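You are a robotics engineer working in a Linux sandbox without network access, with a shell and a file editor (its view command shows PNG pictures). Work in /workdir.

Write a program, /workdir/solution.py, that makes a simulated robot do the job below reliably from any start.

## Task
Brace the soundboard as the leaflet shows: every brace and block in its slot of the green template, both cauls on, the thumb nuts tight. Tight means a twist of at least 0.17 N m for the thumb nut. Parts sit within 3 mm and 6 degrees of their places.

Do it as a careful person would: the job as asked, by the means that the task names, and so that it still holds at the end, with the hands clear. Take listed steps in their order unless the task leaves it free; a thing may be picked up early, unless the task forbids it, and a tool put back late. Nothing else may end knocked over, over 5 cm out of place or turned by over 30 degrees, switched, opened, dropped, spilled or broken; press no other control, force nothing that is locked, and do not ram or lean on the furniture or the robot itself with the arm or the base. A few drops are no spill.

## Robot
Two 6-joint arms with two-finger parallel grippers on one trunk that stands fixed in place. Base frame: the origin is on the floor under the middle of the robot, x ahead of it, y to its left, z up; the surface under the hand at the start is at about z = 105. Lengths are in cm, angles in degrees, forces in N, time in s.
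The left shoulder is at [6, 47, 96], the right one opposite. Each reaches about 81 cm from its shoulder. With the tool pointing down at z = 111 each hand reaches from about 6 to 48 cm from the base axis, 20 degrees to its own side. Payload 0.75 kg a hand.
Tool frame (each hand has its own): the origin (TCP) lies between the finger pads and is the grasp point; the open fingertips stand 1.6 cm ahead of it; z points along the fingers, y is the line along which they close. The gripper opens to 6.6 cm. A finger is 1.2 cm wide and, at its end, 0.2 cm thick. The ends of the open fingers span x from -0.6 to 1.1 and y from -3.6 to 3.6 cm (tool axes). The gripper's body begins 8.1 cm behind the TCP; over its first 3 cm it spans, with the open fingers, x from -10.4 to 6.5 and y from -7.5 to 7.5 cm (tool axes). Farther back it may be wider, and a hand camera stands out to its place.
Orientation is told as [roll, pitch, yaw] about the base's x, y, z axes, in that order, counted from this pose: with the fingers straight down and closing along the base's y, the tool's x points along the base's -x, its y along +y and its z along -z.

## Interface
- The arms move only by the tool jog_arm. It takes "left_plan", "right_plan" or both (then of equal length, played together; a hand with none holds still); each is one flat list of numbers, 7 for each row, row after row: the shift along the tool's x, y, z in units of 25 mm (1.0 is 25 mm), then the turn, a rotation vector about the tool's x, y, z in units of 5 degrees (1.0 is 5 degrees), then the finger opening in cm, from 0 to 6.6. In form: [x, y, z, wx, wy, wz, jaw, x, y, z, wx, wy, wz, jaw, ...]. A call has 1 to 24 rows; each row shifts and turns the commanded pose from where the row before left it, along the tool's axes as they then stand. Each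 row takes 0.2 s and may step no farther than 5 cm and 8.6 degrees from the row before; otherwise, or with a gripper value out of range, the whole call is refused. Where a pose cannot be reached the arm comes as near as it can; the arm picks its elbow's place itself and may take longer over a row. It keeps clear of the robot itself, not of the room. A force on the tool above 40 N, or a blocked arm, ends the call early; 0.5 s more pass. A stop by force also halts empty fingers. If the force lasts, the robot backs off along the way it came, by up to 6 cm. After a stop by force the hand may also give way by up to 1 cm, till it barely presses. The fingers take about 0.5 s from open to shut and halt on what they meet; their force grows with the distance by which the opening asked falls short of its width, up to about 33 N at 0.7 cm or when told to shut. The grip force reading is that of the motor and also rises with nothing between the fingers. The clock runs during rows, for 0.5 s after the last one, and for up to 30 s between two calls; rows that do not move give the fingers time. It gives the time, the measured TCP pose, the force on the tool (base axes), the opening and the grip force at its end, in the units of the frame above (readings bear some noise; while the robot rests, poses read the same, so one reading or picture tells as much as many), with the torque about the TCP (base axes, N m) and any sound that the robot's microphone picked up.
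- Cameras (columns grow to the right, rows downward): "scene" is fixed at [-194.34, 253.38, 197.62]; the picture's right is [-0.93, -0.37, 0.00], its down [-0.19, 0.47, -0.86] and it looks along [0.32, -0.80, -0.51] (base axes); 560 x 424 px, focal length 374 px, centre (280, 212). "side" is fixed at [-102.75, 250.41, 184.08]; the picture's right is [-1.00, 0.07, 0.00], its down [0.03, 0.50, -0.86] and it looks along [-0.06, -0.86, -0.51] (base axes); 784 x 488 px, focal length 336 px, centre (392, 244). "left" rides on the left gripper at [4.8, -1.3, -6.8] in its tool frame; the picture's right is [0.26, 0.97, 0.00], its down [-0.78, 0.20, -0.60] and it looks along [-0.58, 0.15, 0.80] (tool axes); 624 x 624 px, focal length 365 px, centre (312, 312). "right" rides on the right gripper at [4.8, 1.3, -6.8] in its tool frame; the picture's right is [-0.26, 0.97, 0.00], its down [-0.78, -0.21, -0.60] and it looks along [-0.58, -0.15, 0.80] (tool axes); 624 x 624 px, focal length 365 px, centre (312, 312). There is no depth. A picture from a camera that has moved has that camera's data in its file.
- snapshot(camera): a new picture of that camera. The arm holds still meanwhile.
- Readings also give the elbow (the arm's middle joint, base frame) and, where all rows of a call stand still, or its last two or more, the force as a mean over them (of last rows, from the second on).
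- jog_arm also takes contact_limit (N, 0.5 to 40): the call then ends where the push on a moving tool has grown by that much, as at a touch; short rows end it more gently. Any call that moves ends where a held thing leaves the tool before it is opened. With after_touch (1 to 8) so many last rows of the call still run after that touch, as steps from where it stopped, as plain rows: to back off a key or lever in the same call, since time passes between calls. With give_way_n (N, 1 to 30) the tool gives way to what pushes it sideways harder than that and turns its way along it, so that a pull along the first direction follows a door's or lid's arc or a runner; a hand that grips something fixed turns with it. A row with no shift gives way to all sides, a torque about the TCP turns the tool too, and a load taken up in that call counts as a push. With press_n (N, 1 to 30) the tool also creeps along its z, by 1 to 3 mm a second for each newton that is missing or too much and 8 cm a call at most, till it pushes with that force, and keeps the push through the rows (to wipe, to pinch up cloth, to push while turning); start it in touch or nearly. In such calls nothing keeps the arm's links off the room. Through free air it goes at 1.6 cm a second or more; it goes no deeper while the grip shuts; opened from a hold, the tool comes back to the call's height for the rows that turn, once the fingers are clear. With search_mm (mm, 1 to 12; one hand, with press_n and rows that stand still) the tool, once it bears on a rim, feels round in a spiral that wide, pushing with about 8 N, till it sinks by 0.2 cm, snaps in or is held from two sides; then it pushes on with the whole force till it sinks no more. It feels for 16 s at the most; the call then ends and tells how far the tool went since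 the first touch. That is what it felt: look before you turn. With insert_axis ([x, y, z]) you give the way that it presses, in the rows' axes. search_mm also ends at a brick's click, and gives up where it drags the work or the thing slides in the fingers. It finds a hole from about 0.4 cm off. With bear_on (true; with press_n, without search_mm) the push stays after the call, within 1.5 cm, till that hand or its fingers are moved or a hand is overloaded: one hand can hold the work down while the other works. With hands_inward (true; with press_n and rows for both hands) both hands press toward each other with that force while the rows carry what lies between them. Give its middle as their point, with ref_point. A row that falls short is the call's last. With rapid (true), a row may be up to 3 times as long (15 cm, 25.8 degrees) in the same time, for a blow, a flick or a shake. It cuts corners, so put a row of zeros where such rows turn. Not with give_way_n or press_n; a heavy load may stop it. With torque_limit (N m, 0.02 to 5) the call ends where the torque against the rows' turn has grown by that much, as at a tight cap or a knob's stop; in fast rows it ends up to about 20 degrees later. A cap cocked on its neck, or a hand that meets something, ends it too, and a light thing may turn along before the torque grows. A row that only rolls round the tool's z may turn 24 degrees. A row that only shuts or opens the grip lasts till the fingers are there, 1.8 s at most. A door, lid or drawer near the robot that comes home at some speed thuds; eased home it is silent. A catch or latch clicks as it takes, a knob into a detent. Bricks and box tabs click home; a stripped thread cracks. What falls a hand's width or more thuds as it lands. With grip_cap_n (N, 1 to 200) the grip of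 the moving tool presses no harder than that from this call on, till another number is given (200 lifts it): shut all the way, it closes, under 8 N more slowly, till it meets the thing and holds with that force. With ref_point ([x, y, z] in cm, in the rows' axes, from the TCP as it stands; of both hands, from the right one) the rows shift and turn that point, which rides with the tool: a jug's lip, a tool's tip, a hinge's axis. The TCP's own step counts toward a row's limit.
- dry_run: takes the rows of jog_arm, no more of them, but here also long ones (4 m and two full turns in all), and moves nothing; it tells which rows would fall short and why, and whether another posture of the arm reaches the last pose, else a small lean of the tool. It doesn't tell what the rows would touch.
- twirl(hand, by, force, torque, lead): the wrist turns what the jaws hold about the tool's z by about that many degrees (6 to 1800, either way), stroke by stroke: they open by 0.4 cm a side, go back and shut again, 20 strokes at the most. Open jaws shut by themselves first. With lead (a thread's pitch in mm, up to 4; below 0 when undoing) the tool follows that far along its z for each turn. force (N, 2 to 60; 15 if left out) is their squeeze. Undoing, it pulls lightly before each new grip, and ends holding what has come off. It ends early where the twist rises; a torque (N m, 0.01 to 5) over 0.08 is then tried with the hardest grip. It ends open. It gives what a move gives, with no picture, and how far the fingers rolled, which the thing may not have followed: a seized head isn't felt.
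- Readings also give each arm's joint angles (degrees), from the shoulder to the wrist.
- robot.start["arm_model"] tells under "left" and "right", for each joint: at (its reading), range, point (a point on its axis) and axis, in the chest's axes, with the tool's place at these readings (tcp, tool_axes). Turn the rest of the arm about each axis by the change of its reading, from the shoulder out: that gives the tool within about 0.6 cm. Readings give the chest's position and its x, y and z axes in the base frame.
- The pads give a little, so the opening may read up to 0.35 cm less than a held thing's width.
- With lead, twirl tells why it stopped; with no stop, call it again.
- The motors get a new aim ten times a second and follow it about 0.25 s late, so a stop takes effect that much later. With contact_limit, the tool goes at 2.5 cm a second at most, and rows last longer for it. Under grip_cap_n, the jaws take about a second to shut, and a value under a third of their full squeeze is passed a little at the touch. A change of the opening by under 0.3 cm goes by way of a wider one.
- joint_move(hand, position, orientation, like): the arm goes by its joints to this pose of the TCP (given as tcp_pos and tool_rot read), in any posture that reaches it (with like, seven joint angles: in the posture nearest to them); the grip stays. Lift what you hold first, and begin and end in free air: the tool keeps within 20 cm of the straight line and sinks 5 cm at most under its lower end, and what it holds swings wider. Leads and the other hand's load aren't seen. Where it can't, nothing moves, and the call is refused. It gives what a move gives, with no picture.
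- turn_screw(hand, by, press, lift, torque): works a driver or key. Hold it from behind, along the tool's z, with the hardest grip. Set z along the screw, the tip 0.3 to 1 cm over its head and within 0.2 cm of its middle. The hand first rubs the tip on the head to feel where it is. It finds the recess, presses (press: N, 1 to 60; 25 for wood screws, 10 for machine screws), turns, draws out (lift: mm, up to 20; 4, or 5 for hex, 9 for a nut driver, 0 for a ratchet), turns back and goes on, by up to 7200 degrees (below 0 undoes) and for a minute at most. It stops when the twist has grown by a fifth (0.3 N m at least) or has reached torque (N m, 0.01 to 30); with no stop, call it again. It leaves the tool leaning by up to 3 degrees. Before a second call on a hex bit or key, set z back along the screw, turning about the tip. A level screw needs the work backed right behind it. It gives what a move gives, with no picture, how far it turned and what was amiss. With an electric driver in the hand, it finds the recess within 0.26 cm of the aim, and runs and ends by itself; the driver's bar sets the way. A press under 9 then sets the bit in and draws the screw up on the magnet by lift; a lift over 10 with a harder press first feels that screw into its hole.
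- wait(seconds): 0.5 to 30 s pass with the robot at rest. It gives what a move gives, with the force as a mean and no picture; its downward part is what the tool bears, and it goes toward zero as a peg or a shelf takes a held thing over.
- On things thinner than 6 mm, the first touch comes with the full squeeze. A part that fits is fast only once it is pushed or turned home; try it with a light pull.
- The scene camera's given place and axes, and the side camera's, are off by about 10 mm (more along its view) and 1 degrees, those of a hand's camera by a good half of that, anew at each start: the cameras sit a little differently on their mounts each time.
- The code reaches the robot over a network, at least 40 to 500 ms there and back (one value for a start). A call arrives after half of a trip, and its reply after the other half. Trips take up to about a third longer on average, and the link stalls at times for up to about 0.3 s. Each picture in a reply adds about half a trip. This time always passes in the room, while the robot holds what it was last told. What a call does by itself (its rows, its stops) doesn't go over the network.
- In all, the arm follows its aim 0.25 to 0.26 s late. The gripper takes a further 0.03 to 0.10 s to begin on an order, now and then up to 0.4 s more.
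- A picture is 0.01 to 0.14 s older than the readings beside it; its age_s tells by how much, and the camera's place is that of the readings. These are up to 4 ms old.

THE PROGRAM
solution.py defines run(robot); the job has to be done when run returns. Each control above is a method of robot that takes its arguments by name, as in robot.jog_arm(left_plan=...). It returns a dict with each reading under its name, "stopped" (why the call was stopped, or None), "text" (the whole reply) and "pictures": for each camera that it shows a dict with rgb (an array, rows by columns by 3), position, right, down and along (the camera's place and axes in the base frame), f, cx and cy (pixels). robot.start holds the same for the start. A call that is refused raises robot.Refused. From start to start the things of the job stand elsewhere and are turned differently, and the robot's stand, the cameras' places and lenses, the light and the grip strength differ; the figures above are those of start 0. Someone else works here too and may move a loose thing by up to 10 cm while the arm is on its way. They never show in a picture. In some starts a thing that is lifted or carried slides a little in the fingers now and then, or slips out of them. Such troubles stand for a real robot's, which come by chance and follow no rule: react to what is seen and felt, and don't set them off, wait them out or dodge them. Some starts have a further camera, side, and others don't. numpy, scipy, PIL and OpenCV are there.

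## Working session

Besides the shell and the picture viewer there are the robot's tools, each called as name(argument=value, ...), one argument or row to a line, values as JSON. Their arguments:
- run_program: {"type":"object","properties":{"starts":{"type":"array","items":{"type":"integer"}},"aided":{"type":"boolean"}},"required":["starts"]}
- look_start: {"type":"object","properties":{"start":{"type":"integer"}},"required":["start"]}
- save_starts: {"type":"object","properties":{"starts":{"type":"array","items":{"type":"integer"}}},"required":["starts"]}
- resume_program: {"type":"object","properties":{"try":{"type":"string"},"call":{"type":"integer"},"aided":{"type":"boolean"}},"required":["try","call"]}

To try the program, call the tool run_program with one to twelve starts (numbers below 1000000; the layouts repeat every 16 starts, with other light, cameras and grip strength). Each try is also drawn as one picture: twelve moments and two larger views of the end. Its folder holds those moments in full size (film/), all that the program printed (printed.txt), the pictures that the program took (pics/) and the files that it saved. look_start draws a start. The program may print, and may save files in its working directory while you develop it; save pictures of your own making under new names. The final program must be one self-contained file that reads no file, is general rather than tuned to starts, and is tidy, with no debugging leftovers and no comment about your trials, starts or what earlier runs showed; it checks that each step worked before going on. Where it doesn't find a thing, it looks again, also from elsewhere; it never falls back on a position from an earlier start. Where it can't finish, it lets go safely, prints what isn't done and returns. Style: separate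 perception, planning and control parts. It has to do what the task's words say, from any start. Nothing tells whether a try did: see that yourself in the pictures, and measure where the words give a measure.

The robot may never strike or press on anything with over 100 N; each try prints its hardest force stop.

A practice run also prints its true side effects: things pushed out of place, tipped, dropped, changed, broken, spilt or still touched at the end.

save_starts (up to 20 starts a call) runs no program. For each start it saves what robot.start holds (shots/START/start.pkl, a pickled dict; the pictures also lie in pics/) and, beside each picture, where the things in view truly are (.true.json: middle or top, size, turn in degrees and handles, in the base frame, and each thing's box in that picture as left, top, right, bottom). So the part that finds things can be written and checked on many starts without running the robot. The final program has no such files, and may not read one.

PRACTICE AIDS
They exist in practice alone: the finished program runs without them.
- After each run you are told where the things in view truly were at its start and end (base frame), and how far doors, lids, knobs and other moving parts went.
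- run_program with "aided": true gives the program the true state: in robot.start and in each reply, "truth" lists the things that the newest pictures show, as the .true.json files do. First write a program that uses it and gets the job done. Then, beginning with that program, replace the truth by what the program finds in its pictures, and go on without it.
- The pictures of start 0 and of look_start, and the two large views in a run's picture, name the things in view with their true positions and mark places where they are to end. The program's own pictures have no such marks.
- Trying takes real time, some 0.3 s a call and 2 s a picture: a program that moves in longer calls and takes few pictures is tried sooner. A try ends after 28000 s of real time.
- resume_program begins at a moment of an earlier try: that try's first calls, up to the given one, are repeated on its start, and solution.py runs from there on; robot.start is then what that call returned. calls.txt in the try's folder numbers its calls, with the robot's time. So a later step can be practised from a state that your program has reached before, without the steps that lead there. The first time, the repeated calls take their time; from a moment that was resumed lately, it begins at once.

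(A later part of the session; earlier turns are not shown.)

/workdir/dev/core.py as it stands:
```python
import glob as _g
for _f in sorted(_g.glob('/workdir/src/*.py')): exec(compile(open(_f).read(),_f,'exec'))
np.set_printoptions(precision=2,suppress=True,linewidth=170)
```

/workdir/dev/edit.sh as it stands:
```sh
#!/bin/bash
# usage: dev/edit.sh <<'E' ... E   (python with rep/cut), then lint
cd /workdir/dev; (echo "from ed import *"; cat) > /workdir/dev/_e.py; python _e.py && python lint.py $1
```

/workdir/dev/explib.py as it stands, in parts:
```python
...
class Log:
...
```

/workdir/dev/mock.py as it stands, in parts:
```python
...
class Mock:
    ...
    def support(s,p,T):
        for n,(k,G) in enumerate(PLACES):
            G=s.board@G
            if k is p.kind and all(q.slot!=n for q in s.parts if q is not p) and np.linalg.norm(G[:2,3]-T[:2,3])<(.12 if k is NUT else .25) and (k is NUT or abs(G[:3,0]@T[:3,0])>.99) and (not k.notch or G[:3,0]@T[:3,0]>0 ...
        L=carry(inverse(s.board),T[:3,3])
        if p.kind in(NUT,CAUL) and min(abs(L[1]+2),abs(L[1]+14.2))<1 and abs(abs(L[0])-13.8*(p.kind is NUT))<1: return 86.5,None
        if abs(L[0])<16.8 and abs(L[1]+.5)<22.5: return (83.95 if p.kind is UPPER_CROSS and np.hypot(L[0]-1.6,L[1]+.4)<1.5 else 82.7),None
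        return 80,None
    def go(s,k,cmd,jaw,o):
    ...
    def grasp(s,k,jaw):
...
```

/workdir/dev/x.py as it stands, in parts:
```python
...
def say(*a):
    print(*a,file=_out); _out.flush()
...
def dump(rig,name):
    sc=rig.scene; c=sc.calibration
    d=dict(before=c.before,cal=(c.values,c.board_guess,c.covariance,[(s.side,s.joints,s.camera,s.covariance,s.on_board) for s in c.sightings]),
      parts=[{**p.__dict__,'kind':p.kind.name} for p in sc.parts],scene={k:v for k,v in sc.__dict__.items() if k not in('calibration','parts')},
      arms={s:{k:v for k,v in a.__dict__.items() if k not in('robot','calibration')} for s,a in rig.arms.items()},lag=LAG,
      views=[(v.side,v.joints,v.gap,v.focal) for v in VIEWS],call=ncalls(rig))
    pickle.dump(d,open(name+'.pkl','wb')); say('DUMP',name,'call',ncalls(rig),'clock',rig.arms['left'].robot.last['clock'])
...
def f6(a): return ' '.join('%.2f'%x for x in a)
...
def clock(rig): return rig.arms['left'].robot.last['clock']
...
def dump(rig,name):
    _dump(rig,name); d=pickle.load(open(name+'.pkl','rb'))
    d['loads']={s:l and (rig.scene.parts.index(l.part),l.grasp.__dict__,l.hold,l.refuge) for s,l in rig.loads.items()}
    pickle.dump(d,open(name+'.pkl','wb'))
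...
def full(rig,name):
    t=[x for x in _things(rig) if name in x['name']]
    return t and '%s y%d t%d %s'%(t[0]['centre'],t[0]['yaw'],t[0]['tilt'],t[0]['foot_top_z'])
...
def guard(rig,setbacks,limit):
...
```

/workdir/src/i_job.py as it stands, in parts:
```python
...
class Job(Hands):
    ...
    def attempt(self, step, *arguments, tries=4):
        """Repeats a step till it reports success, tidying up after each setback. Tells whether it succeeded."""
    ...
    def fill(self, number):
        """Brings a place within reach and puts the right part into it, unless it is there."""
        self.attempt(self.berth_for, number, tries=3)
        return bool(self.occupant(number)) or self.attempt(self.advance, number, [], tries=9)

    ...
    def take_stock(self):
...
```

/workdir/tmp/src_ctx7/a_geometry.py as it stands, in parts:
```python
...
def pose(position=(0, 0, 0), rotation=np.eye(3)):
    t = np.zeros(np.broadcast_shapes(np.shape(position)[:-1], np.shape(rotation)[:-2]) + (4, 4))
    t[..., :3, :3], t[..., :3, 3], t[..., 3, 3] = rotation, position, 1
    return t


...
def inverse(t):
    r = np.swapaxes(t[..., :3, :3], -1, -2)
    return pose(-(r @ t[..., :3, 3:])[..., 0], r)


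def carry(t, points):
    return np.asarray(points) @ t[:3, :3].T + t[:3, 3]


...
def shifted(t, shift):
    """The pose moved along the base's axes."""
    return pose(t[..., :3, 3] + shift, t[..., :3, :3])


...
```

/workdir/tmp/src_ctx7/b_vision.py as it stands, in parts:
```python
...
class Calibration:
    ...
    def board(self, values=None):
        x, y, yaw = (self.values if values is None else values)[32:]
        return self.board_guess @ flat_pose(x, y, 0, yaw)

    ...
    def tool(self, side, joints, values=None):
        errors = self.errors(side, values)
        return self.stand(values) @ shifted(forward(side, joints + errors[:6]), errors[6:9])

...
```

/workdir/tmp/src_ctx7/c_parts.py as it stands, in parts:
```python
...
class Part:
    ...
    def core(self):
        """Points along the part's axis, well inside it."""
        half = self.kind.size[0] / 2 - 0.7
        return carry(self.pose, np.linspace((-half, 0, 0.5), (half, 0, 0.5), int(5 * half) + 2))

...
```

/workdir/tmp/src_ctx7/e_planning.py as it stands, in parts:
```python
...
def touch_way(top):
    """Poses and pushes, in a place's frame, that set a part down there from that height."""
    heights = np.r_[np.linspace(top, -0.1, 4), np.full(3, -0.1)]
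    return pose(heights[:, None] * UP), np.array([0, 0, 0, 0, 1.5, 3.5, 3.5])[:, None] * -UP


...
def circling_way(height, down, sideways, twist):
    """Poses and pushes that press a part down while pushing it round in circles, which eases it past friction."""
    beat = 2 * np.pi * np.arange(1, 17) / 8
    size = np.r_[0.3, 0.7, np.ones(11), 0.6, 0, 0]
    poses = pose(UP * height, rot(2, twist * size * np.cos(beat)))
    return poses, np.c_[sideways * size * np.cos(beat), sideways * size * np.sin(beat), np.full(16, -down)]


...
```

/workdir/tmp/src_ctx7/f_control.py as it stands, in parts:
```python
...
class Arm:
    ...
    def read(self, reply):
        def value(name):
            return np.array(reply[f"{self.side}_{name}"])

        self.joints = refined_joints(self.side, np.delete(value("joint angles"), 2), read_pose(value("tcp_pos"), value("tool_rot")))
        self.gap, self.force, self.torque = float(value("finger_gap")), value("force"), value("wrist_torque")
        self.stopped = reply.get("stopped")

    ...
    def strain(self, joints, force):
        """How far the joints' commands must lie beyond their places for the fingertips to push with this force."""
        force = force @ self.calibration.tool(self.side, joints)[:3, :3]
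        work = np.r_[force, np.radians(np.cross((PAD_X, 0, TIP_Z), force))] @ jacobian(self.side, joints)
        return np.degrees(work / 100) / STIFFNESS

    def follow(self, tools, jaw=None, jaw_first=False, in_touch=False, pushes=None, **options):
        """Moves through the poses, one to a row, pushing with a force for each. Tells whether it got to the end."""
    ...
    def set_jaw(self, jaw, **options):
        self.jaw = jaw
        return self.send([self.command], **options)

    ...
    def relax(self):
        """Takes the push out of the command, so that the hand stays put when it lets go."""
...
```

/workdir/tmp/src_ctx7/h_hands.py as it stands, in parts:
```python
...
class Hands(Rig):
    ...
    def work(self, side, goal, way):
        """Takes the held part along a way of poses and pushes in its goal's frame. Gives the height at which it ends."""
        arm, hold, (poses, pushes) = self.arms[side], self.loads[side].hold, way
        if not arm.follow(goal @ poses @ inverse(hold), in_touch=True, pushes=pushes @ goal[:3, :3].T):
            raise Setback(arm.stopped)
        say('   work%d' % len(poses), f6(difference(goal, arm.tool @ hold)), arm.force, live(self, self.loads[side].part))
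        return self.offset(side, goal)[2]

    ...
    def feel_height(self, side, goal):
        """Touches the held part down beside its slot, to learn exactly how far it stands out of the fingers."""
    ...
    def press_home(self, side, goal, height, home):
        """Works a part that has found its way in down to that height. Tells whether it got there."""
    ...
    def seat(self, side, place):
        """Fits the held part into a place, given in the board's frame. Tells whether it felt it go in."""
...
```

```bash
cd /workdir; cat src/b_vision.py
```

```text
# ======================================================================================
# Perception: fitting known shapes to the edges in a picture
# ======================================================================================

class View:
    """One picture of a hand camera, with the arm's state when it was taken."""

    def __init__(self, side, picture, joints, gap):
        self.side, self.joints, self.gap = side, joints, gap
        self.rgb = np.asarray(picture["rgb"])
        self.colours = self.rgb.astype(np.float32)
        self.focal = picture["f"]
        self.centre = np.array([picture["cx"], picture["cy"]])
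        self.size = np.array(self.rgb.shape[1::-1])
        self.camera = self.tool = self.near_finger = None
        self.fingers = []

    def locate(self, camera, mount):
        self.camera, self.tool = camera, camera @ inverse(mount)
        self.fingers = [s.moved(self.tool) for shape in (FINGER_WEDGE, FINGER_ROOT) for s in finger_solids(self.gap, shape)]
        if self.near_finger is None:
            r, g, b = self.channels(1.0)
            black = (np.maximum(np.maximum(r, g), b) < 100) & (r < 1.25 * b + 8) & (g < 1.25 * r + 6)
            black = cv2.morphologyEx((black & self.finger_mask(0.4)).astype(np.uint8), cv2.MORPH_OPEN, np.ones((5, 5)))
            self.near_finger = cv2.dilate(black | self.finger_mask(-0.1, True), np.ones((9, 9)))

    def project(self, points, camera=None):
        camera = self.camera if camera is None else camera
        local = (points - camera[:3, 3]) @ camera[:3, :3]
        return self.centre + self.focal * local[..., :2] / np.maximum(local[..., 2:], 0.05)

    def rays(self, pixels, camera=None):
        camera = self.camera if camera is None else camera
        flat = (np.asarray(pixels) - self.centre) / self.focal
        return np.concatenate([flat, np.ones_like(flat[..., :1])], axis=-1) @ camera[:3, :3].T

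    def on_plane(self, pixels, height, camera=None):
        camera = self.camera if camera is None else camera
        rays = self.rays(pixels, camera)
        return camera[:3, 3] + rays * (height - camera[2, 3]) / np.minimum(rays[..., 2:], -0.02)

    def in_frame(self, pixels, border=3):
        return ((pixels > border) & (pixels < self.size - border)).all(axis=-1)

    def sees(self, points, solids=(), margin=0.12):
        """Which points are in the picture and hidden neither by the fingers nor by the solids."""
        pixels = self.project(points)
        seen = self.in_frame(pixels) & (sample(self.near_finger, pixels) == 0)
        for solid in solids:
            seen[seen] = ~solid.hides(self.camera[:3, 3], points[seen], margin)
        return seen

    def finger_mask(self, margin=0.15, tips_only=False, cell=4):
        columns, rows = np.meshgrid(*(np.arange(cell / 2, n, cell) for n in self.size))
        far = self.camera[:3, 3] + 15 * self.rays(np.c_[columns.ravel(), rows.ravel()])
        solids = self.fingers[:2] if tips_only else self.fingers
        hidden = np.any([s.hides(self.camera[:3, 3], far, margin) for s in solids], axis=0)
        return cv2.resize(hidden.reshape(rows.shape).astype(np.uint8), tuple(self.size), interpolation=cv2.INTER_NEAREST) > 0

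    def channels(self, blur=0.0):
        return cv2.split(cv2.GaussianBlur(self.colours, (0, 0), blur) if blur else self.colours)

    def silhouette(self, solid):
        depth = (solid.corners - self.camera[:3, 3]) @ self.camera[:3, 2] - 1.0
        ahead, behind = solid.corners[depth > 0], solid.corners[depth <= 0]
        share = depth[depth > 0, None] / (depth[depth > 0, None] - depth[depth <= 0])
        corners = np.vstack([ahead, *(ahead[:, None] + share[..., None] * (behind - ahead[:, None]))])
        mask = np.zeros(self.rgb.shape[:2], np.uint8)
        if len(corners):
            cv2.fillConvexPoly(mask, cv2.convexHull(np.round((self.project(corners) - 0.5) * 8).astype(np.int32)), 1, shift=3)
        return mask > 0

    def green(self):
        r, g, b = self.channels(1.0)
        return (g > 1.2 * r + 4) & (g > 0.92 * b)


def sample(image, pixels):
    if image.ndim == 3:
        return np.stack([sample(image[..., c], pixels) for c in range(3)], axis=-1)
    return map_coordinates(image, [pixels[..., 1] - 0.5, pixels[..., 0] - 0.5], order=1, mode="nearest")


def find_steps(image, pixels, normals, reach):
    """Along each normal, where the image falls (or its colour changes) most steeply, and by how much per pixel."""
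    offsets = np.arange(-np.ceil(reach) - 1.5, np.ceil(reach) + 1.51, 0.5)
    profile = sample(image, pixels[:, None] + normals[:, None] * offsets[:, None])
    fall = profile[:, :-2] - profile[:, 2:]
    fall = (fall[:, :-2] + 2 * fall[:, 1:-1] + fall[:, 2:]) / 4
    fall = np.linalg.norm(fall, axis=2) if image.ndim == 3 else fall
    offsets = offsets[2:-2]
    best = (fall * (1 - 0.3 * (offsets / (reach + 1)) ** 2))[:, 1:-1].argmax(axis=1) + 1
    a, b, c = (fall[np.arange(len(best)), best + k] for k in (-1, 0, 1))
    found = offsets[best] + 0.25 * np.clip((a - c) / np.minimum(a - 2 * b + c, -1e-6), -1, 1)
    return pixels + normals * found[:, None], np.where((b >= a) & (b >= c), b, 0)


def outline_points(view, corners, spacing, camera=None, wanted=None):
    """Points on the outline of a convex body as the camera sees it, with outward normals in the picture."""
    pixels = view.project(corners, camera)
    ring = cv2.convexHull(pixels.astype(np.float32), returnPoints=False)[:, 0]
    points, normals = [np.zeros((0, 3))], [np.zeros((0, 2))]
    for i, j in zip(ring, np.roll(ring, -1)):
        edge = pixels[j] - pixels[i]
        length = np.linalg.norm(edge)
        if length < 2 or (wanted and not wanted(i, j)):
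            continue
        normal = np.array([edge[1], -edge[0]]) / length
        normal *= np.sign(normal @ (pixels[i] - pixels[ring].mean(axis=0)))
        count = int(np.clip(max(length / spacing, min(3, length / 3)), 1, 80))
        inset = min(0.5, 2.0 / length)
        share = inset + (1 - 2 * inset) * (np.arange(count) + 0.5) / count
        points.append(corners[i] + share[:, None] * (corners[j] - corners[i]))
        normals.append(np.tile(normal, (count, 1)))
    return np.vstack(points), np.vstack(normals)


def robust_fit(misfit, start, scale, prior=None, rounds=4):
    """Least squares that shrugs off outliers. The prior is an information matrix about zero.

    Gives the values, the information that the data hold about them, and the final misfits.
    """
    x = np.array(start, float)
    prior = 1e-6 * np.eye(len(x)) if prior is None else prior
    for _ in range(rounds):
        r = misfit(x)
        slope = np.array([misfit(x + 1e-3 * e) - r for e in np.eye(len(x))]).T / 1e-3
        weight = 1 / (1 + (r / scale) ** 2) / scale ** 2
        information = slope.T @ (slope * weight[:, None])
        x -= np.linalg.solve(information + prior, slope.T @ (r * weight) + prior @ x)
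    return x, information, misfit(x)


def prior_of(*spreads):
    return np.diag(1.0 / np.square(np.hstack(spreads)))


TEMPLATE_EDGES = template_edges()
MAP_SCALE, MAP_HALF = 10, 45


def outline_distance_map():
    """Distance to the template's outer edge on a grid in the board's frame; negative inside."""
    inside = np.zeros((2 * MAP_HALF * MAP_SCALE,) * 2, np.uint8)
    cv2.fillPoly(inside, [np.round((template_outline()[0] + MAP_HALF) * MAP_SCALE - 0.5).astype(np.int32)], 1)
    return (cv2.distanceTransform(1 - inside, cv2.DIST_L2, 5) - cv2.distanceTransform(inside, cv2.DIST_L2, 5)) / MAP_SCALE


OUTLINE_DISTANCE = outline_distance_map()


def green_patches(view):
    """The large green areas of a picture, with their slots closed, and where the fingers are."""
    r, g, b = view.channels(1.0)
    green = view.green()
    dark = cv2.morphologyEx(((np.maximum(r, b) < 80) & ~green).astype(np.uint8), cv2.MORPH_OPEN, np.ones((11, 11)))
    fingers = cv2.dilate(dark & view.finger_mask(1.2), np.ones((15, 15))) > 0
    solid = cv2.morphologyEx((green & ~fingers).astype(np.uint8), cv2.MORPH_OPEN, np.ones((5, 5)))
    count, labels, stats, _ = cv2.connectedComponentsWithStats(solid)
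    areas = stats[1:, cv2.CC_STAT_AREA]
    large = np.isin(labels, 1 + np.flatnonzero(areas > max(1500, 0.1 * areas.max(initial=0))))
    return cv2.morphologyEx(large.astype(np.uint8), cv2.MORPH_CLOSE, np.ones((15, 15))), fingers


def spot_board(view):
    """A rough pose of the board from the green in one picture, or None."""
    patches, fingers = green_patches(view)
    rows, columns = np.mgrid[8:view.size[1]:16, 8:view.size[0]:16].reshape(2, -1)
    ground = view.on_plane(np.c_[columns, rows], TEMPLATE_Z)[:, :2]
    usable = ~fingers[rows, columns] & (np.linalg.norm(ground - (55, 0), axis=1) < 50)
    ground, green = ground[usable], patches[rows, columns][usable] > 0
    if green.sum() < 40:
        return None
    best, steps = (-np.inf, None), np.arange(-14, 14.1, 2.0)
    places = ground[green].mean(axis=0) + np.array(list(itertools.product(steps, steps)))
    for yaw in range(-180, 180, 10):
        local = (ground - places[:, None]) @ rot(2, yaw)[:2, :2]
        depth = np.clip(sample(OUTLINE_DISTANCE, (local + MAP_HALF) * MAP_SCALE), -2, 2)
        score = (depth * np.where(green, -1, 1)).mean(axis=1)
        if score.max() > best[0]:
            best = score.max(), flat_pose(*places[score.argmax()], 0, yaw)
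    return best[1]


def align_outline(view, camera, prior):
    """Brings the camera (in the board's frame) near its true pose by the green's outer edge."""
    patches, fingers = green_patches(view)
    contours = cv2.findContours(patches, cv2.RETR_EXTERNAL, cv2.CHAIN_APPROX_NONE)[0]
    if not contours:
        return camera
    pixels = np.vstack(contours)[::4, 0]
    near_finger = cv2.dilate(fingers.astype(np.uint8), np.ones((9, 9)))[pixels[:, 1], pixels[:, 0]] > 0
    pixels = pixels[view.in_frame(pixels, 10) & ~near_finger] + 0.5
    if len(pixels) < 30:
        return camera

    def misfit(step):
        ground = view.on_plane(pixels, TEMPLATE_Z, nudged(camera, step))
        return sample(OUTLINE_DISTANCE, (ground[:, :2] + MAP_HALF) * MAP_SCALE)

    step = np.zeros(6)
    for scale in (2.0, 1.0, 0.5, 0.25):
        step = robust_fit(misfit, step, scale, prior * 10, 5)[0]
    return nudged(camera, step)


@dataclass
class Sighting:
    """A camera pose measured against the board or against the fingers."""
    side: str
    joints: np.ndarray
    camera: np.ndarray
    covariance: np.ndarray
    on_board: bool


def fit_camera(view, camera, edges, image, reaches, prior, least):
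    """Moves a camera pose till known edges lie on the picture's; edges(camera) gives points and normals."""
    step = np.zeros(6)
    for reach in reaches:
        now = nudged(camera, step)
        points, normals = edges(now)
        if len(points) < least:
            return None
        found, strength = find_steps(image, view.project(points, now), normals, reach)
        clear = strength > 5
        if clear.sum() < least:
            return None
        points, normals, found = points[clear], normals[clear], found[clear]
        step, information, left = robust_fit(
            lambda s: ((view.project(points, nudged(camera, s)) - found) * normals).sum(axis=1),
            step, max(0.4, reach / 5), prior, 3)
    if (np.abs(left) < 0.7).sum() < max(least, 0.6 * len(clear)):
        return None
    return nudged(camera, step), np.linalg.inv(information / 8 + 1e-3 * np.eye(6))


def sight_board(view, board, solids, filled, prior, rough=False):
    """The camera's pose in the board's frame, from the edges of the template. A rough start needs more of them."""
    camera = inverse(board) @ view.camera
    mount = inverse(view.tool) @ view.camera
    if rough:
        camera = align_outline(view, camera, prior)
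    flat, inward, owner = TEMPLATE_EDGES
    free = ~np.isin(owner, filled)
    flat, inward, in_slot = flat[free], np.c_[inward[free], np.zeros(free.sum())], owner[free] >= 0
    fingers = [s.moved(inverse(view.camera)) for s in view.fingers]
    solids = [s.moved(inverse(board)) for s in solids] + STUD_SOLIDS

    def edges(now):
        wall_seen = ((now[:2, 3] - flat) * inward[:, :2]).sum(axis=1) < 0
        points = np.c_[flat, np.where(wall_seen, FLOOR_Z, TEMPLATE_Z)]
        pixels = view.project(points, now)
        along = view.project(points + 0.05 * np.cross(UP, inward), now) - pixels
        normals = unit(np.c_[-along[:, 1], along[:, 0]])
        across = ((view.project(points + 0.5 * inward, now) - pixels) * normals).sum(axis=1)
        sight = unit(points - now[:3, 3])
        hidden_width = (TEMPLATE_Z - FLOOR_Z) * np.abs((sight * inward).sum(axis=1) / sight[:, 2])
        use = view.in_frame(pixels, 8) & (np.abs(across) > 2.5) & (hidden_width * in_slot < 0.6)
        for solid in solids + [s.moved(now) for s in fingers]:
            use[use] = ~solid.hides(now[:3, 3], points[use], 0.2)
        return points[use], (normals * np.sign(across)[:, None])[use]

    reaches = (14, 9, 6, 4, 2.5, 2) if rough else (7, 4, 2.5, 2)
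    fit = fit_camera(view, camera, edges, view.channels()[0], reaches, prior, 90 if rough else 40)
    return fit and Sighting(view.side, view.joints, *fit, True)


def sight_fingers(view, mount, rough=False):
    """The camera's pose in the tool's frame, from the outlines of the empty fingers."""
    def edges(now):
        found = [outline_points(view, s.corners, 8, now, lambda i, j: min(i, j) < 4) for s in finger_solids(view.gap)]
        points, normals = (np.vstack(x) for x in zip(*found))
        use = (points[:, 2] > -1.9) & view.in_frame(view.project(points, now), 8)
        return points[use], -normals[use]

    brightness = 60 * np.log(view.rgb.max(axis=2).astype(np.float32) + 25)
    if rough:
        shifts = np.array(list(itertools.product(np.arange(-1.8, 1.81, 0.3), repeat=3)))
        smooth = cv2.GaussianBlur(np.minimum(brightness, 300), (0, 0), 4)
        points, normals = edges(mount)
        pixels = view.project(points - shifts[:, None], mount)
        contrast = sample(smooth, pixels - 8 * normals) - sample(smooth, pixels + 8 * normals)
        mount = shifted(mount, shifts[np.clip(contrast, -30, 30).mean(axis=1).argmax()])
    reaches = (20, 12, 8, 5, 3, 2) if rough else (5, 3, 2)
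    fit = fit_camera(view, mount, edges, brightness, reaches, prior_of([0.8] * 3, [0.5] * 3), 25)
    return fit and Sighting(view.side, view.joints, *fit, False)


class Calibration:
    """Where the hands, their cameras and the board truly are.

    Each arm has six joint offsets, a shift of its base and six errors of its camera's mount.
    Then follow two angles by which the robot's stand tilts, and the board's place and turn.
    """
    SPREAD = np.array([1, 1, 1, 4, 4, 4] + [1.0] * 3 + [0.6] * 6)
    BOARD_NOISE = np.diag(np.square([0.03] * 3 + [0.05] * 3))
    FINGER_NOISE = np.diag(np.square([0.03] * 3 + [0.15, 0.15, 0.08]))

    def __init__(self):
        self.values = np.zeros(35)
        self.covariance = np.diag(np.concatenate([self.SPREAD, self.SPREAD, [0.25, 0.25], [10, 10, 15]]) ** 2)
        self.before = self.values, self.covariance
        self.board_guess = np.eye(4)
        self.sightings = []
        self.nominal_mounts = {side: camera_mount(side) for side in SIDES}

    @staticmethod
    def board_doubt(shift, angle):
        return np.diag(np.r_[np.zeros(32), shift, shift, angle] ** 2)

    def loosen_board(self, shift, angle, guess=None):
        """The board may have moved by about so much: earlier sightings no longer pin it down."""
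        if guess is not None:
            step = inverse(self.board_guess) @ guess
            self.values = np.r_[self.values[:32], step[:2, 3], yaw_of(step)]
        self.covariance = self.covariance + self.board_doubt(shift, angle)
        self.before, self.sightings = (self.values, self.covariance), []

    def errors(self, side, values=None):
        values = self.values if values is None else values
        return values[:15] if side == "left" else values[15:30]

    def board(self, values=None):
        x, y, yaw = (self.values if values is None else values)[32:]
        return self.board_guess @ flat_pose(x, y, 0, yaw)

    def mount(self, side, values=None):
        return nudged(self.nominal_mounts[side], self.errors(side, values)[9:])

    def stand(self, values=None):
        about_x, about_y = (self.values if values is None else values)[30:32]
        return pose(CHEST, rot(0, about_x) @ rot(1, about_y)) @ pose(-CHEST)

    def tool(self, side, joints, values=None):
        errors = self.errors(side, values)
        return self.stand(values) @ shifted(forward(side, joints + errors[:6]), errors[6:9])

    def camera(self, side, joints, values=None):
        return self.tool(side, joints, values) @ self.mount(side, values)

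    def joints_for(self, side, tool):
        """The readings at which the tool truly has this pose, and the reach that is left."""
        errors = self.errors(side)
        joints, spare = backward(side, shifted(inverse(self.stand()) @ tool, -errors[6:9]))
        return joints - errors[:6], spare

    def camera_doubt(self, side, joints, shift=0.0, angle=0.0):
        """The covariance of the camera's pose against the board, if the board may also have moved by about so much."""
        def seen(values):
            return inverse(self.board(values)) @ self.camera(side, joints, values)

        slope = difference(seen(self.values), np.array([seen(self.values + 1e-3 * e) for e in np.eye(35)])).T / 1e-3
        return slope @ (self.covariance + self.board_doubt(shift, angle)) @ slope.T + 25 * self.BOARD_NOISE

    def is_surprising(self, sighting):
        """Whether a sighting lies farther from what was expected than the arm's errors explain."""
        miss = difference(inverse(self.board()) @ self.camera(sighting.side, sighting.joints), sighting.camera)
        return miss @ np.linalg.solve(self.camera_doubt(sighting.side, sighting.joints) + sighting.covariance, miss) > 5

    def add(self, sighting):
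        self.sightings.append(sighting)
        groups = []
        for side, on_board in itertools.product(SIDES, (True, False)):
            own = [s for s in self.sightings if s.side == side and s.on_board == on_board]
            if own:
                noise = self.BOARD_NOISE if on_board else self.FINGER_NOISE
                whiten = np.linalg.inv(np.linalg.cholesky(np.array([s.covariance + noise for s in own])))
                groups.append((side, on_board, np.array([s.joints for s in own]), np.array([s.camera for s in own]), whiten))

        def misfit(values):
            parts = []
            for side, on_board, joints, cameras, whiten in groups:
                model = inverse(self.board(values)) @ self.camera(side, joints, values) if on_board else self.mount(side, values)
                parts.append((whiten @ difference(cameras, model)[..., None]).ravel())
            return np.concatenate(parts)

        centre, prior = self.before[0], np.linalg.inv(self.before[1])
        step = robust_fit(lambda v: misfit(centre + v) / 30, self.values - centre, 1.0, prior / 900, 2)[0]
        step, information, _ = robust_fit(lambda v: misfit(centre + v) / 2.5, step, 1.0, prior / 6.25, 3)
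        self.values, self.covariance = centre + step, np.linalg.inv(6.25 * information + prior)
```

```bash
cd /workdir; dev/edit.sh <<'E'
rep('e','''def sway_way(''','''def tap_way(start, end):
    """Poses and pushes, in a place's frame, that lift a part, move it along from start to end and tap it down there."""
    heights = np.array([0.4, 0.8, 0.8, 0.5, 0.25, 0.05, -0.1, -0.1, -0.1])
    poses = pose(np.c_[np.r_[start, start, np.full(7, end)], np.zeros(9), heights])
    return poses, np.array([0, 0, 0, 0, 0, 0, 1.5, 2.5, 2.5])[:, None] * -UP


def sway_way(''')
rep('e','for foot in (2.6, 4.4) for yaw','for foot in (1.1, 2.6, 4.4) for yaw')
rep('e','0.7 * bool(yaw % 180) + 0.1 * foot','0.7 * bool(yaw % 180) + 0.4 * foot')
rep('a','from scipy.ndimage import map_coordinates','from scipy.ndimage import gaussian_filter1d, map_coordinates')
rep('f','''    def relax(self):
        """Takes the push out of the command, so that the hand stays put when it lets go."""''','''    def relax(self, down=0.0):
        """Takes all push but so much downward out of the command, so that the hand stays put when it lets go."""''')
rep('f','''self.joints - np.mean(leads, axis=0))])''','''self.joints - np.mean(leads, axis=0) + self.strain(self.joints, -down * UP))])''')
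rep('h','''        arm.relax()
        arm.set_jaw(load.grasp.opening)
        self.loads[side] = None''','''        arm.relax(3.0)
        say('   relaxed', f6(arm.tool[:3, 3] - tool[:3, 3]))
        if arm.tool[2, 3] > tool[2, 3] + 0.12:
            arm.follow([tool] * 2, pushes=[-2.0 * UP] * 2)
        arm.set_jaw(load.grasp.opening)
        say('   opened', f6(arm.tool[:3, 3] - tool[:3, 3]))
        self.loads[side] = None''')
cut('h','    def mesh(self','    def seat(self','''    def straddle(self, side, goal):
        """Taps the upper cross brace on the lower one, beside that one's notch, till its own notch slips over it.

        Rubbing would roll the lower one over. Each tap goes where the notch is then likeliest to fit. Tells whether it did.
        """
        load, top = self.loads[side], goal @ pose((0, 0.75, LOWER_CROSS.size[2]))
        self.touch_down(side, top @ pose((0.7, 0, 0)))
        spots = np.arange(-0.8, 0.8, 0.01)
        chances, landed, bias = (1 + (spots / 0.2) ** 2) ** -1.5, 0.7, 0.0
        for _ in range(25):
            aim = spots[gaussian_filter1d(chances, 7).argmax()]
            height = self.work(side, top, tap_way(landed, aim - bias))
            landed = self.offset(side, top)[0]
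            say('   tap %.2f %.2f' % (aim, landed), full(self, 'lower cross'))
            if height < -0.27:
                load.hold = load.hold @ pose((-landed, 0, 0))
                self.work(side, goal, slide_way((0, 0.75, 1.6 + height), (0, 0.3, 0.8)))
                return True
            bias += 0.4 * (landed - aim)
            chances *= 1 - 0.8 * np.exp(-((spots - landed) / 0.06) ** 2)
        return False

    def mesh(self, side, goal):
        """Works the upper cross brace on through the lower one's notch and into its slot.

        It is not lifted again, as it would take the lower one along, and it is moved lengthwise only once both notches hold.
        """
        offset, stalls = self.offset(side, goal), 0
        lowest = offset[2]
        while offset[2] > 0.05 and stalls < (2 if lowest < 0.15 else 8):
            locked = offset[2] < 0.6
            along, across, twist = MESHES[stalls % len(MESHES)]
            aim = goal @ pose(np.clip(-offset, -0.4, 0.4) * (locked, 1, 0) * bool(stalls))
            say('   mesh', stalls, f6(offset), full(self, 'lower cross'))
            if locked and stalls % 2:
                height = self.work(side, goal, circling_way(0, 2.0, 2.2 + 0.2 * stalls, 1.0))
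            else:
                height = self.work(side, aim, sway_way(offset[2], 0.1, along * locked, across, twist, 0.1))
            stalls, lowest = (0, height) if height < lowest - 0.15 else (stalls + 1, lowest)
            offset = self.offset(side, goal)

''')
cut('h','    def feel_height(','    def press_home(','''    def touch_down(self, side, spot):
        """Touches the held part down at a pose where it finds a firm rest, to learn how far it stands out of the fingers."""
        load = self.loads[side]
        self.arms[side].follow([shifted(spot, 0.9 * UP) @ inverse(load.hold)])
        error = self.work(side, spot, touch_way(0.6))
        if abs(error) < 0.6:
            load.hold, load.felt = shifted(load.hold, -error * load.hold[:3, 2]), True

''')
rep('h','''            if ledge == SLOT_DEPTH:
                self.feel_height(side, goal)
''','''            if kind is UPPER_CROSS:
                if self.straddle(side, goal):
                    self.mesh(side, goal)
                    return True
                continue
            if slotted:
                self.touch_down(side, goal @ pose((0.6 * bool(kind.notch), 0.6, SLOT_DEPTH)))
''')
rep('h','''                if height > ledge - (0.12 if ledge == SLOT_DEPTH else 0.3):
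                    continue
                if kind is UPPER_CROSS:
                    self.mesh(side, goal)
                    return True
''','''                if height > ledge - (0.12 if slotted else 0.3):
                    continue
''')
rep('e','''def sway_way(''','''def slide_way(start, end):
    """Poses and pushes that move a part slowly from point to point, barely bearing on what is under it."""
    return pose(np.linspace(start, end, 6)), np.full((6, 1), 0.5) * -UP


def sway_way(''')
E
grep -n "UPPER_CROSS\|upper" dev/mock.py | head; cat > solution.py <<'E'
import sys; sys.path.insert(0,'/workdir/dev')
exec(open('/workdir/dev/core.py').read()); exec(open('/workdir/dev/x.py').read())
def run(robot):
    r=Log(robot); rig=Job(r); guard(rig,2,600)
    try:
        rig.take_stock(); rig.attempt(rig.draw_board); dump(rig,'drawn')
        for n in (0,1): rig.fill(n); dump(rig,'p%d'%n)
    except Abort as e: say('FATAL',e); print('FATAL',e)
    print('end',clock(rig),len([p for p in rig.scene.parts if p.placed]))
E
cp solution.py dev/sol_cross.py; grep -n "solution" dev/mock.py dev/lint.py; timeout 400 python dev/mock.py 0 | tail -n 3; grep -E "tap|mesh|SETB" tmp/mock0/notes.txt | head -20 | cut -c1-120
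```

```text
ok
49:        if abs(L[0])<16.8 and abs(L[1]+.5)<22.5: return (83.95 if p.kind is UPPER_CROSS and np.hypot(L[0]-1.6,L[1]+.4)<1.5 else 82.7),None
62:            top=86.5 if p.kind in(NUT,CAUL) else 83.95 if p.kind is UPPER_CROSS else 82.7
155:                if k is UPPER_CROSS: y=.45*np.sign(carry(inverse(p.pose),e)[1]); poly(carry(p.pose,np.array([(k.notch+a,y,b) for a in(-.48,.48) for b in(0,.8)])),(80,60,50))
dev/mock.py:1:"""offline stand-in for the robot: python mock.py LAYOUT [trouble...]; runs solution.py in tmp/mockN"""
dev/mock.py:160:    try: runpy.run_path(os.environ.get('SOL','/workdir/solution.py'))['run'](m)
dev/lint.py:1:"""undefined and unused global names in solution.py (after exec)"""
dev/lint.py:3:os.chdir('/workdir/tmp'); g=runpy.run_path('/workdir/solution.py'); seen=set(); used=set(); attrs=set()
dev/lint.py:14:for f in sorted(glob.glob('/workdir/src/*.py'))+['/workdir/solution.py']: walk(compile(open(f).read(),f,'exec'))
dev/lint.py:22:for a in set(re.findall(r'rig\.(\w+)',open('/workdir/solution.py').read()+open('/workdir/dev/x.py').read())):
FATAL clock
end 622.2 1
mock 0 43s real clock 622 unplaced ['upper cross brace', 'long tone bar', 'short tone bar', 'shoulder bar', 'finger brace', 'short brace', 'finger brace', 'short brace', 'neck block', 'tail block', 'caul', 'caul', 'thumb nut', 'thumb nut', 'thumb nut', 'thumb nut', 'short brace', 'short brace'] nuts [0, 0, 0, 0] board [-5.2  0.6] []
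   tap 0.00 0.00 [42.5, 8.4, 83.1] y-45 t0 [np.float64(82.4), 0]
   tap -0.09 -0.09 [42.5, 8.4, 83.1] y-45 t0 [np.float64(82.4), 0]
   tap 0.11 0.12 [42.5, 8.4, 83.1] y-45 t0 [np.float64(82.4), 0]
   tap -0.17 -0.17 [42.5, 8.4, 83.1] y-45 t0 [np.float64(82.4), 0]
   tap 0.06 0.06 [42.5, 8.4, 83.1] y-45 t0 [np.float64(82.4), 0]
   tap 0.22 0.22 [42.5, 8.4, 83.1] y-45 t0 [np.float64(82.4), 0]
   tap -0.26 -0.26 [42.5, 8.4, 83.1] y-45 t0 [np.float64(82.4), 0]
   tap -0.05 -0.05 [42.5, 8.4, 83.1] y-45 t0 [np.float64(82.4), 0]
   tap 0.29 0.29 [42.5, 8.4, 83.1] y-45 t0 [np.float64(82.4), 0]
   tap 0.14 0.14 [42.5, 8.4, 83.1] y-45 t0 [np.float64(82.4), 0]
   tap -0.17 -0.17 [42.5, 8.4, 83.1] y-45 t0 [np.float64(82.4), 0]
   tap -0.37 -0.37 [42.5, 8.4, 83.1] y-45 t0 [np.float64(82.4), 0]
   tap 0.40 0.40 [42.5, 8.4, 83.1] y-45 t0 [np.float64(82.4), 0]
   tap 0.00 -0.00 [42.5, 8.4, 83.1] y-45 t0 [np.float64(82.4), 0]
   tap 0.19 0.19 [42.5, 8.4, 83.1] y-45 t0 [np.float64(82.4), 0]
   tap -0.47 -0.47 [42.5, 8.4, 83.1] y-45 t0 [np.float64(82.4), 0]
   tap -0.26 -0.26 [42.5, 8.4, 83.1] y-45 t0 [np.float64(82.4), 0]
   tap 0.50 0.50 [42.5, 8.4, 83.1] y-45 t0 [np.float64(82.4), 0]
   tap -0.09 -0.10 [42.5, 8.4, 83.1] y-45 t0 [np.float64(82.4), 0]
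   tap 0.33 0.33 [42.5, 8.4, 83.1] y-45 t0 [np.float64(82.4), 0]
```

```bash
cd /workdir; sed -n 20,135p dev/mock.py | cut -c1-230
```

```text
    np.save(_f,gr+2*cv2.dilate(o,cv2.getStructuringElement(2,(57,57))))
TEX=np.load(_f)
class Refused(Exception): pass
class Mock:
    Refused=Refused
    def __init__(s,lay,troubles=()):
        T=LAY[lay]; b=[t for t in T if t['name']=='bracing board']; c=b[0]['centre'] if b else [50,2]
        s.board=flat_pose(c[0],c[1]+.5,0,0); s.home=s.board.copy(); s.parts=[]; s.t=0; s.troubles=list(troubles); s.rng=np.random.default_rng(lay); s.picks=0; s.mu=.8
        for t in T:
            k=[k for k in KINDS if k.name in t['name']]
            if k: s.parts.append(types.SimpleNamespace(kind=k[0],pose=flat_pose(*t['centre'][:2],80,t['yaw']+90*(k[0].family=='block')),slot=None,angle=0))
        if sum(p.kind is NUT for p in s.parts)<4: s.parts.append(types.SimpleNamespace(kind=NUT,pose=flat_pose(*{2:(52,-51),5:(47,-44),10:(44,-49),12:(31,-44)}[lay],80,0),slot=None,angle=0))
        s.cmd={'left':tool_pose((37.6,25.85,104.75)),'right':tool_pose((37,-65.9,108.4))}
        s.tool=dict(s.cmd); s.gap={k:6.6 for k in SIDES}; s.held={k:None for k in SIDES}; s.tz={k:0. for k in SIDES}
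        s.aim={k:backward(k,s.cmd[k])[0] for k in SIDES}; s.rising={k:np.zeros(6,bool) for k in SIDES}; s.start=s.reply()
    def truth(s):
        return [dict(name=p.kind.name,centre=carry(p.pose,(0,0,p.kind.size[2]/2)).round(1).tolist(),yaw=round(yaw_of(p.pose)),tilt=round(tilt_of(p.pose)),foot_top_z=[round(p.pose[2,3],1),0]) for p in s.parts]+[dict(name='bracing b
    def reply(s,stopped=None,text=''):
        r=dict(clock=round(s.t,1),stopped=stopped,text=text,pictures={},truth=s.truth())
        for k in SIDES:
            r.update({k+'_tcp_pos':s.tool[k][:3,3].round(2).tolist(),k+'_tool_rot':np.round(pose_angles(s.tool[k]),1).tolist(),k+'_force':[0,0,0],k+'_wrist_torque':[0,0,s.tz[k]+.05],
              k+'_finger_gap':s.gap[k],k+'_joint angles':np.insert(backward(k,s.tool[k])[0],2,0).round(1).tolist()})
        return r
    def support(s,p,T):
        for n,(k,G) in enumerate(PLACES):
            G=s.board@G
            if k is p.kind and all(q.slot!=n for q in s.parts if q is not p) and np.linalg.norm(G[:2,3]-T[:2,3])<(.12 if k is NUT else .25) and (k is NUT or abs(G[:3,0]@T[:3,0])>.99) and (not k.notch or G[:3,0]@T[:3,0]>0): return 
        L=carry(inverse(s.board),T[:3,3])
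        if p.kind in(NUT,CAUL) and min(abs(L[1]+2),abs(L[1]+14.2))<1 and abs(abs(L[0])-13.8*(p.kind is NUT))<1: return 86.5,None
        if abs(L[0])<16.8 and abs(L[1]+.5)<22.5: return (83.95 if p.kind is UPPER_CROSS and np.hypot(L[0]-1.6,L[1]+.4)<1.5 else 82.7),None
        return 80,None
    def go(s,k,cmd,jaw,o):
        q,spare=backward(k,cmd); text=''
        if spare<0: text='out of reach'; cmd=forward(k,q)
        s.cmd[k]=cmd; ch=q-s.aim[k]; s.aim[k]=q; s.rising[k]=np.where(abs(ch)>.005,ch>0,s.rising[k])
        a=types.SimpleNamespace(side=k,rising=np.ones(6,bool),trim=0); lo=Arm.lag(a,q); a.rising=~a.rising; hi=Arm.lag(a,q)
        old=s.tool[k]; T=forward(k,np.clip(backward(k,old)[0],q+lo,q+hi)); h=s.held[k]; stop=None; s.tz[k]=0
        if h and jaw>s.gap[k]+.1:
            if h[0]=='part': s.drop(h[1],True)
            s.held[k]=h=None
        if h and h[0]=='part':
            p=h[1]; P=T@h[2]
            top=86.5 if p.kind in(NUT,CAUL) else 83.95 if p.kind is UPPER_CROSS else 82.7
            if p.slot is not None and P[2,3]<top: G=s.board@PLACES[p.slot][1]; T=shifted(T,(G[:3,3]-P[:3,3])*(1,1,0)); P=T@h[2]
            else: p.slot=None
            z,n=s.support(p,P)
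            if P[2,3]<top and n is not None: p.slot=n; p.z0=z
            if P[2,3]<z: T=shifted(T,UP*(z-P[2,3])+(old[:3,3]-T[:3,3])*(.7,.7,0)*(n is None))
            p.pose=T@h[2]
            if 'slip%d'%s.picks in s.troubles and np.linalg.norm(p.pose[:2,3]-h[3])>6:
                s.troubles.remove('slip%d'%s.picks); s.drop(p,False); s.held[k]=None; s.gap[k]=0.; stop='the held thing left the tool'
        elif h and h[0]=='board':
            q0=backward(k,old)[0]; J=old[:3,:3]@jacobian(k,q0)[:3]*57.3/100; C=J@np.diag(1/np.degrees(STIFFNESS))@J.T*100; e=T[:3,3]-old[:3,3]; d=np.zeros(3)
            if np.linalg.norm(e)>8.3: stop='blocked'
            for _ in range(3000):
                F=np.linalg.solve(C,e-d)
                if np.hypot(*F[:2])<s.mu*(15-F[2]): break
                d+=.004*unit(F*(1,1,0))
            T=shifted(old,d); s.board=shifted(s.board,d)
            for p in s.parts:
                if p.pose[2,3]>81.5: p.pose=shifted(p.pose,d)
        elif h and h[0]=='nut':
            p=h[1]; p.angle-=turn_vector(T[:3,:3]@old[:3,:3].T)[2]; s.tz[k]=max(0,p.angle-2180)*.02
            p.pose=shifted(s.board@PLACES[p.slot][1],UP*.53*max(0,1-p.angle/2180))
            if s.tz[k]>o.get('torque_limit',9): stop='torque'
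        s.tool[k]=T
        if not s.held[k]:
            if jaw<s.gap[k]-.1: s.grasp(k,jaw)
            else: s.gap[k]=jaw
        return stop,text
    def drop(s,p,gently):
        z,n=s.support(p,p.pose); p.slot=n if gently else None
        if p.slot is None: p.pose=laid_flat(p.pose,z)
        else: G=s.board@PLACES[n][1]; p.pose=shifted(G if G[:3,0]@p.pose[:3,0]>0 else G@HALF_TURN,UP*(z-G[2,3]))
    def grasp(s,k,jaw):
        T=s.tool[k]; line=carry(T,np.c_[np.full(41,PAD_X),np.linspace(-1,1,41)*s.gap[k]/2,np.full(41,1.3)]); s.gap[k]=jaw
        for p in s.parts:
            if p.kind.solid.moved(p.pose).clearance(line).min()<0:
                y=np.abs(T[:3,1]@p.pose[:3,0])>.8 and p.kind.family=='block'; s.gap[k]=p.kind.size[0 if y else 1]-.12
                if p.slot is not None and p.kind is NUT: s.held[k]=('nut',p)
                elif p.slot is not None and (p.kind is CAUL or p.kind.notch and sum(q.slot is not None for q in s.parts)>2): s.held[k]=('board',)
                else:
                    H=inverse(T)@p.pose; ax=0 if y else 1
                    if p.kind is not NUT:
                        v=H[:3,ax]*np.sign(H[1,ax]); c=carry(inverse(H),(PAD_X,0,1.3)); c[ax]=0
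                        H=pose((PAD_X,0,1.3),turn(np.degrees(np.arcsin(np.linalg.norm(np.cross(v,(0,1,0)))))*unit(np.cross(v,(0,1,0))))@H[:3,:3])@pose(-c)
                    s.picks+=1; p.z0=p.pose[2,3]; s.held[k]=('part',p,H,p.pose[:2,3].copy())
                return
        if min(x.moved(s.board).clearance(line).min() for x in STUD_SOLIDS)<0: s.gap[k]=1.48; s.held[k]=('board',)
    def jog_arm(s,left_plan=None,right_plan=None,**o):
        k='left' if left_plan else 'right'; R=np.reshape(left_plan or right_plan,(-1,7)); m=3 if o.get('rapid') else 1; text=''
        if len(R)>24 or (np.linalg.norm(R[:,:3],axis=1)>2*m).any() or (np.linalg.norm(R[:,3:6],axis=1)*5>8.6*m).any() or (R[:,6]<0).any() or (R[:,6]>6.6).any() or not np.isfinite(R).all(): raise Refused('bad rows')
        for r in R:
            s.t+=.2; stop,t=s.go(k,nudged(s.cmd[k],r[:6]*np.repeat([2.5,5],3)),r[6],o); text+=t
            if stop: break
            tip=carry(s.tool[k],(0,0,1.6))
            if 'move%d'%s.picks in s.troubles and not s.held[k] and tip[2]<86:
                for p in [p for p in s.parts if p.pose[2,3]<81 and np.linalg.norm(p.pose[:3,3]-tip)<6][:1]:
                    for _ in range(99):
                        P=shifted(p.pose,rot(2,s.rng.uniform(0,360))[:,0]*s.rng.uniform(4,10)); pts=carry(P,PART_SKIN[p.kind])
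                        if (carry(inverse(s.home),pts)[:,0]>-20).all() and min(x.clearance(pts).min() for x in [BOARD_SOLID.moved(s.board)]+[q.kind.solid.moved(q.pose) for q in s.parts if q is not p])>1: p.pose=P; s.troubles.remov
        s.t+=.8; return s.reply(stop,text)
    def joint_move(s,hand,position,orientation,like):
        s.go(hand,read_pose(position,orientation),0 if s.held[hand] else s.gap[hand],{}); s.t+=1; return s.reply()
    def snapshot(s,camera):
        C=s.tool[camera]@camera_mount(camera); e=C[:3,3]; N=624; f=365.
        u,v=np.meshgrid(np.arange(N,dtype='f4')+.5,np.arange(N,dtype='f4')+.5); D=np.dstack([(u-312)/f,(v-312)/f,u*0+1])@C[:3,:3].T.astype('f4')
        def at(z,B):
            t=(z-e[2])/np.minimum(D[...,2],-1e-3); return (e[:2]-B[:2,3]+D[...,:2]*t[...,None])@B[:2,:2]
        im=np.zeros((N,N,3),'u1')+np.uint8((120,120,125)); P=at(80,s.home); im[(abs(P[...,0]-8.7)<30)&(abs(P[...,1]+.5)<62.5)]=(155,108,66)
        def put(z,col,test): im[test(at(z,s.board))]=col
        def tex(P): I=np.clip((P+25)*40,0,1999).astype(int); return TEX[I[...,0],I[...,1]]
        for z,c in((80.5,(70,50,35)),(81.2,(70,50,35)),(82,(120,86,64))): put(z,c,lambda P:(abs(P[...,0])<16.8)&(abs(P[...,1]+.5)<22.5))
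        put(82.35,(200,188,172),lambda P:tex(P)>=2)
        for z in(82.35,82.5): put(z,(48,98,80),lambda P:tex(P)%2==1)
        put(82.7,(58,118,96),lambda P:tex(P)%2==1)
```

```bash
cd /workdir; python - <<'E'
s=open('dev/mock.py').read()
s=s.replace('''    def support(s,p,T):
''','''    def support(s,p,T):
        if p.kind is UPPER_CROSS and p.slot is None:
            d=carry(inverse(s.board@PLACES[1][1]),T[:3,3])
            if abs(d[0])<1.2 and .2<=abs(d[1])<1.3: return (83.15 if abs(d[0]-.1)<.06 or p.pose[2,3]<83.8 else 83.95),None
''')
open('dev/mock.py','w').write(s)
E
timeout 400 python dev/mock.py 0 | tail -n 2 | cut -c1-100; grep -E "tap|mesh|SETB|relaxed|opened|confirm" tmp/mock0/notes.txt | head -20 | cut -c1-120
```

```text
end 201.3 2
mock 0 35s real clock 202 unplaced ['long tone bar', 'short tone bar', 'shoulder bar', 'finger brace
   relaxed 0.00 0.00 0.00
   opened 0.00 0.00 0.00
  confirm 0.05 TRUE foot 82.4 tilt 0
   tap 0.00 0.00 [42.5, 8.4, 83.1] y-45 t0 [np.float64(82.4), 0]
   tap -0.09 -0.09 [42.5, 8.4, 83.1] y-45 t0 [np.float64(82.4), 0]
   tap 0.11 0.12 [42.5, 8.4, 83.1] y-45 t0 [np.float64(82.4), 0]
   mesh 0 0.01 0.37 0.80 [42.5, 8.4, 83.1] y-45 t0 [np.float64(82.4), 0]
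   relaxed 0.00 0.00 0.00
   opened 0.00 0.00 0.00
  confirm 0.06 TRUE foot 82.4 tilt 0
```

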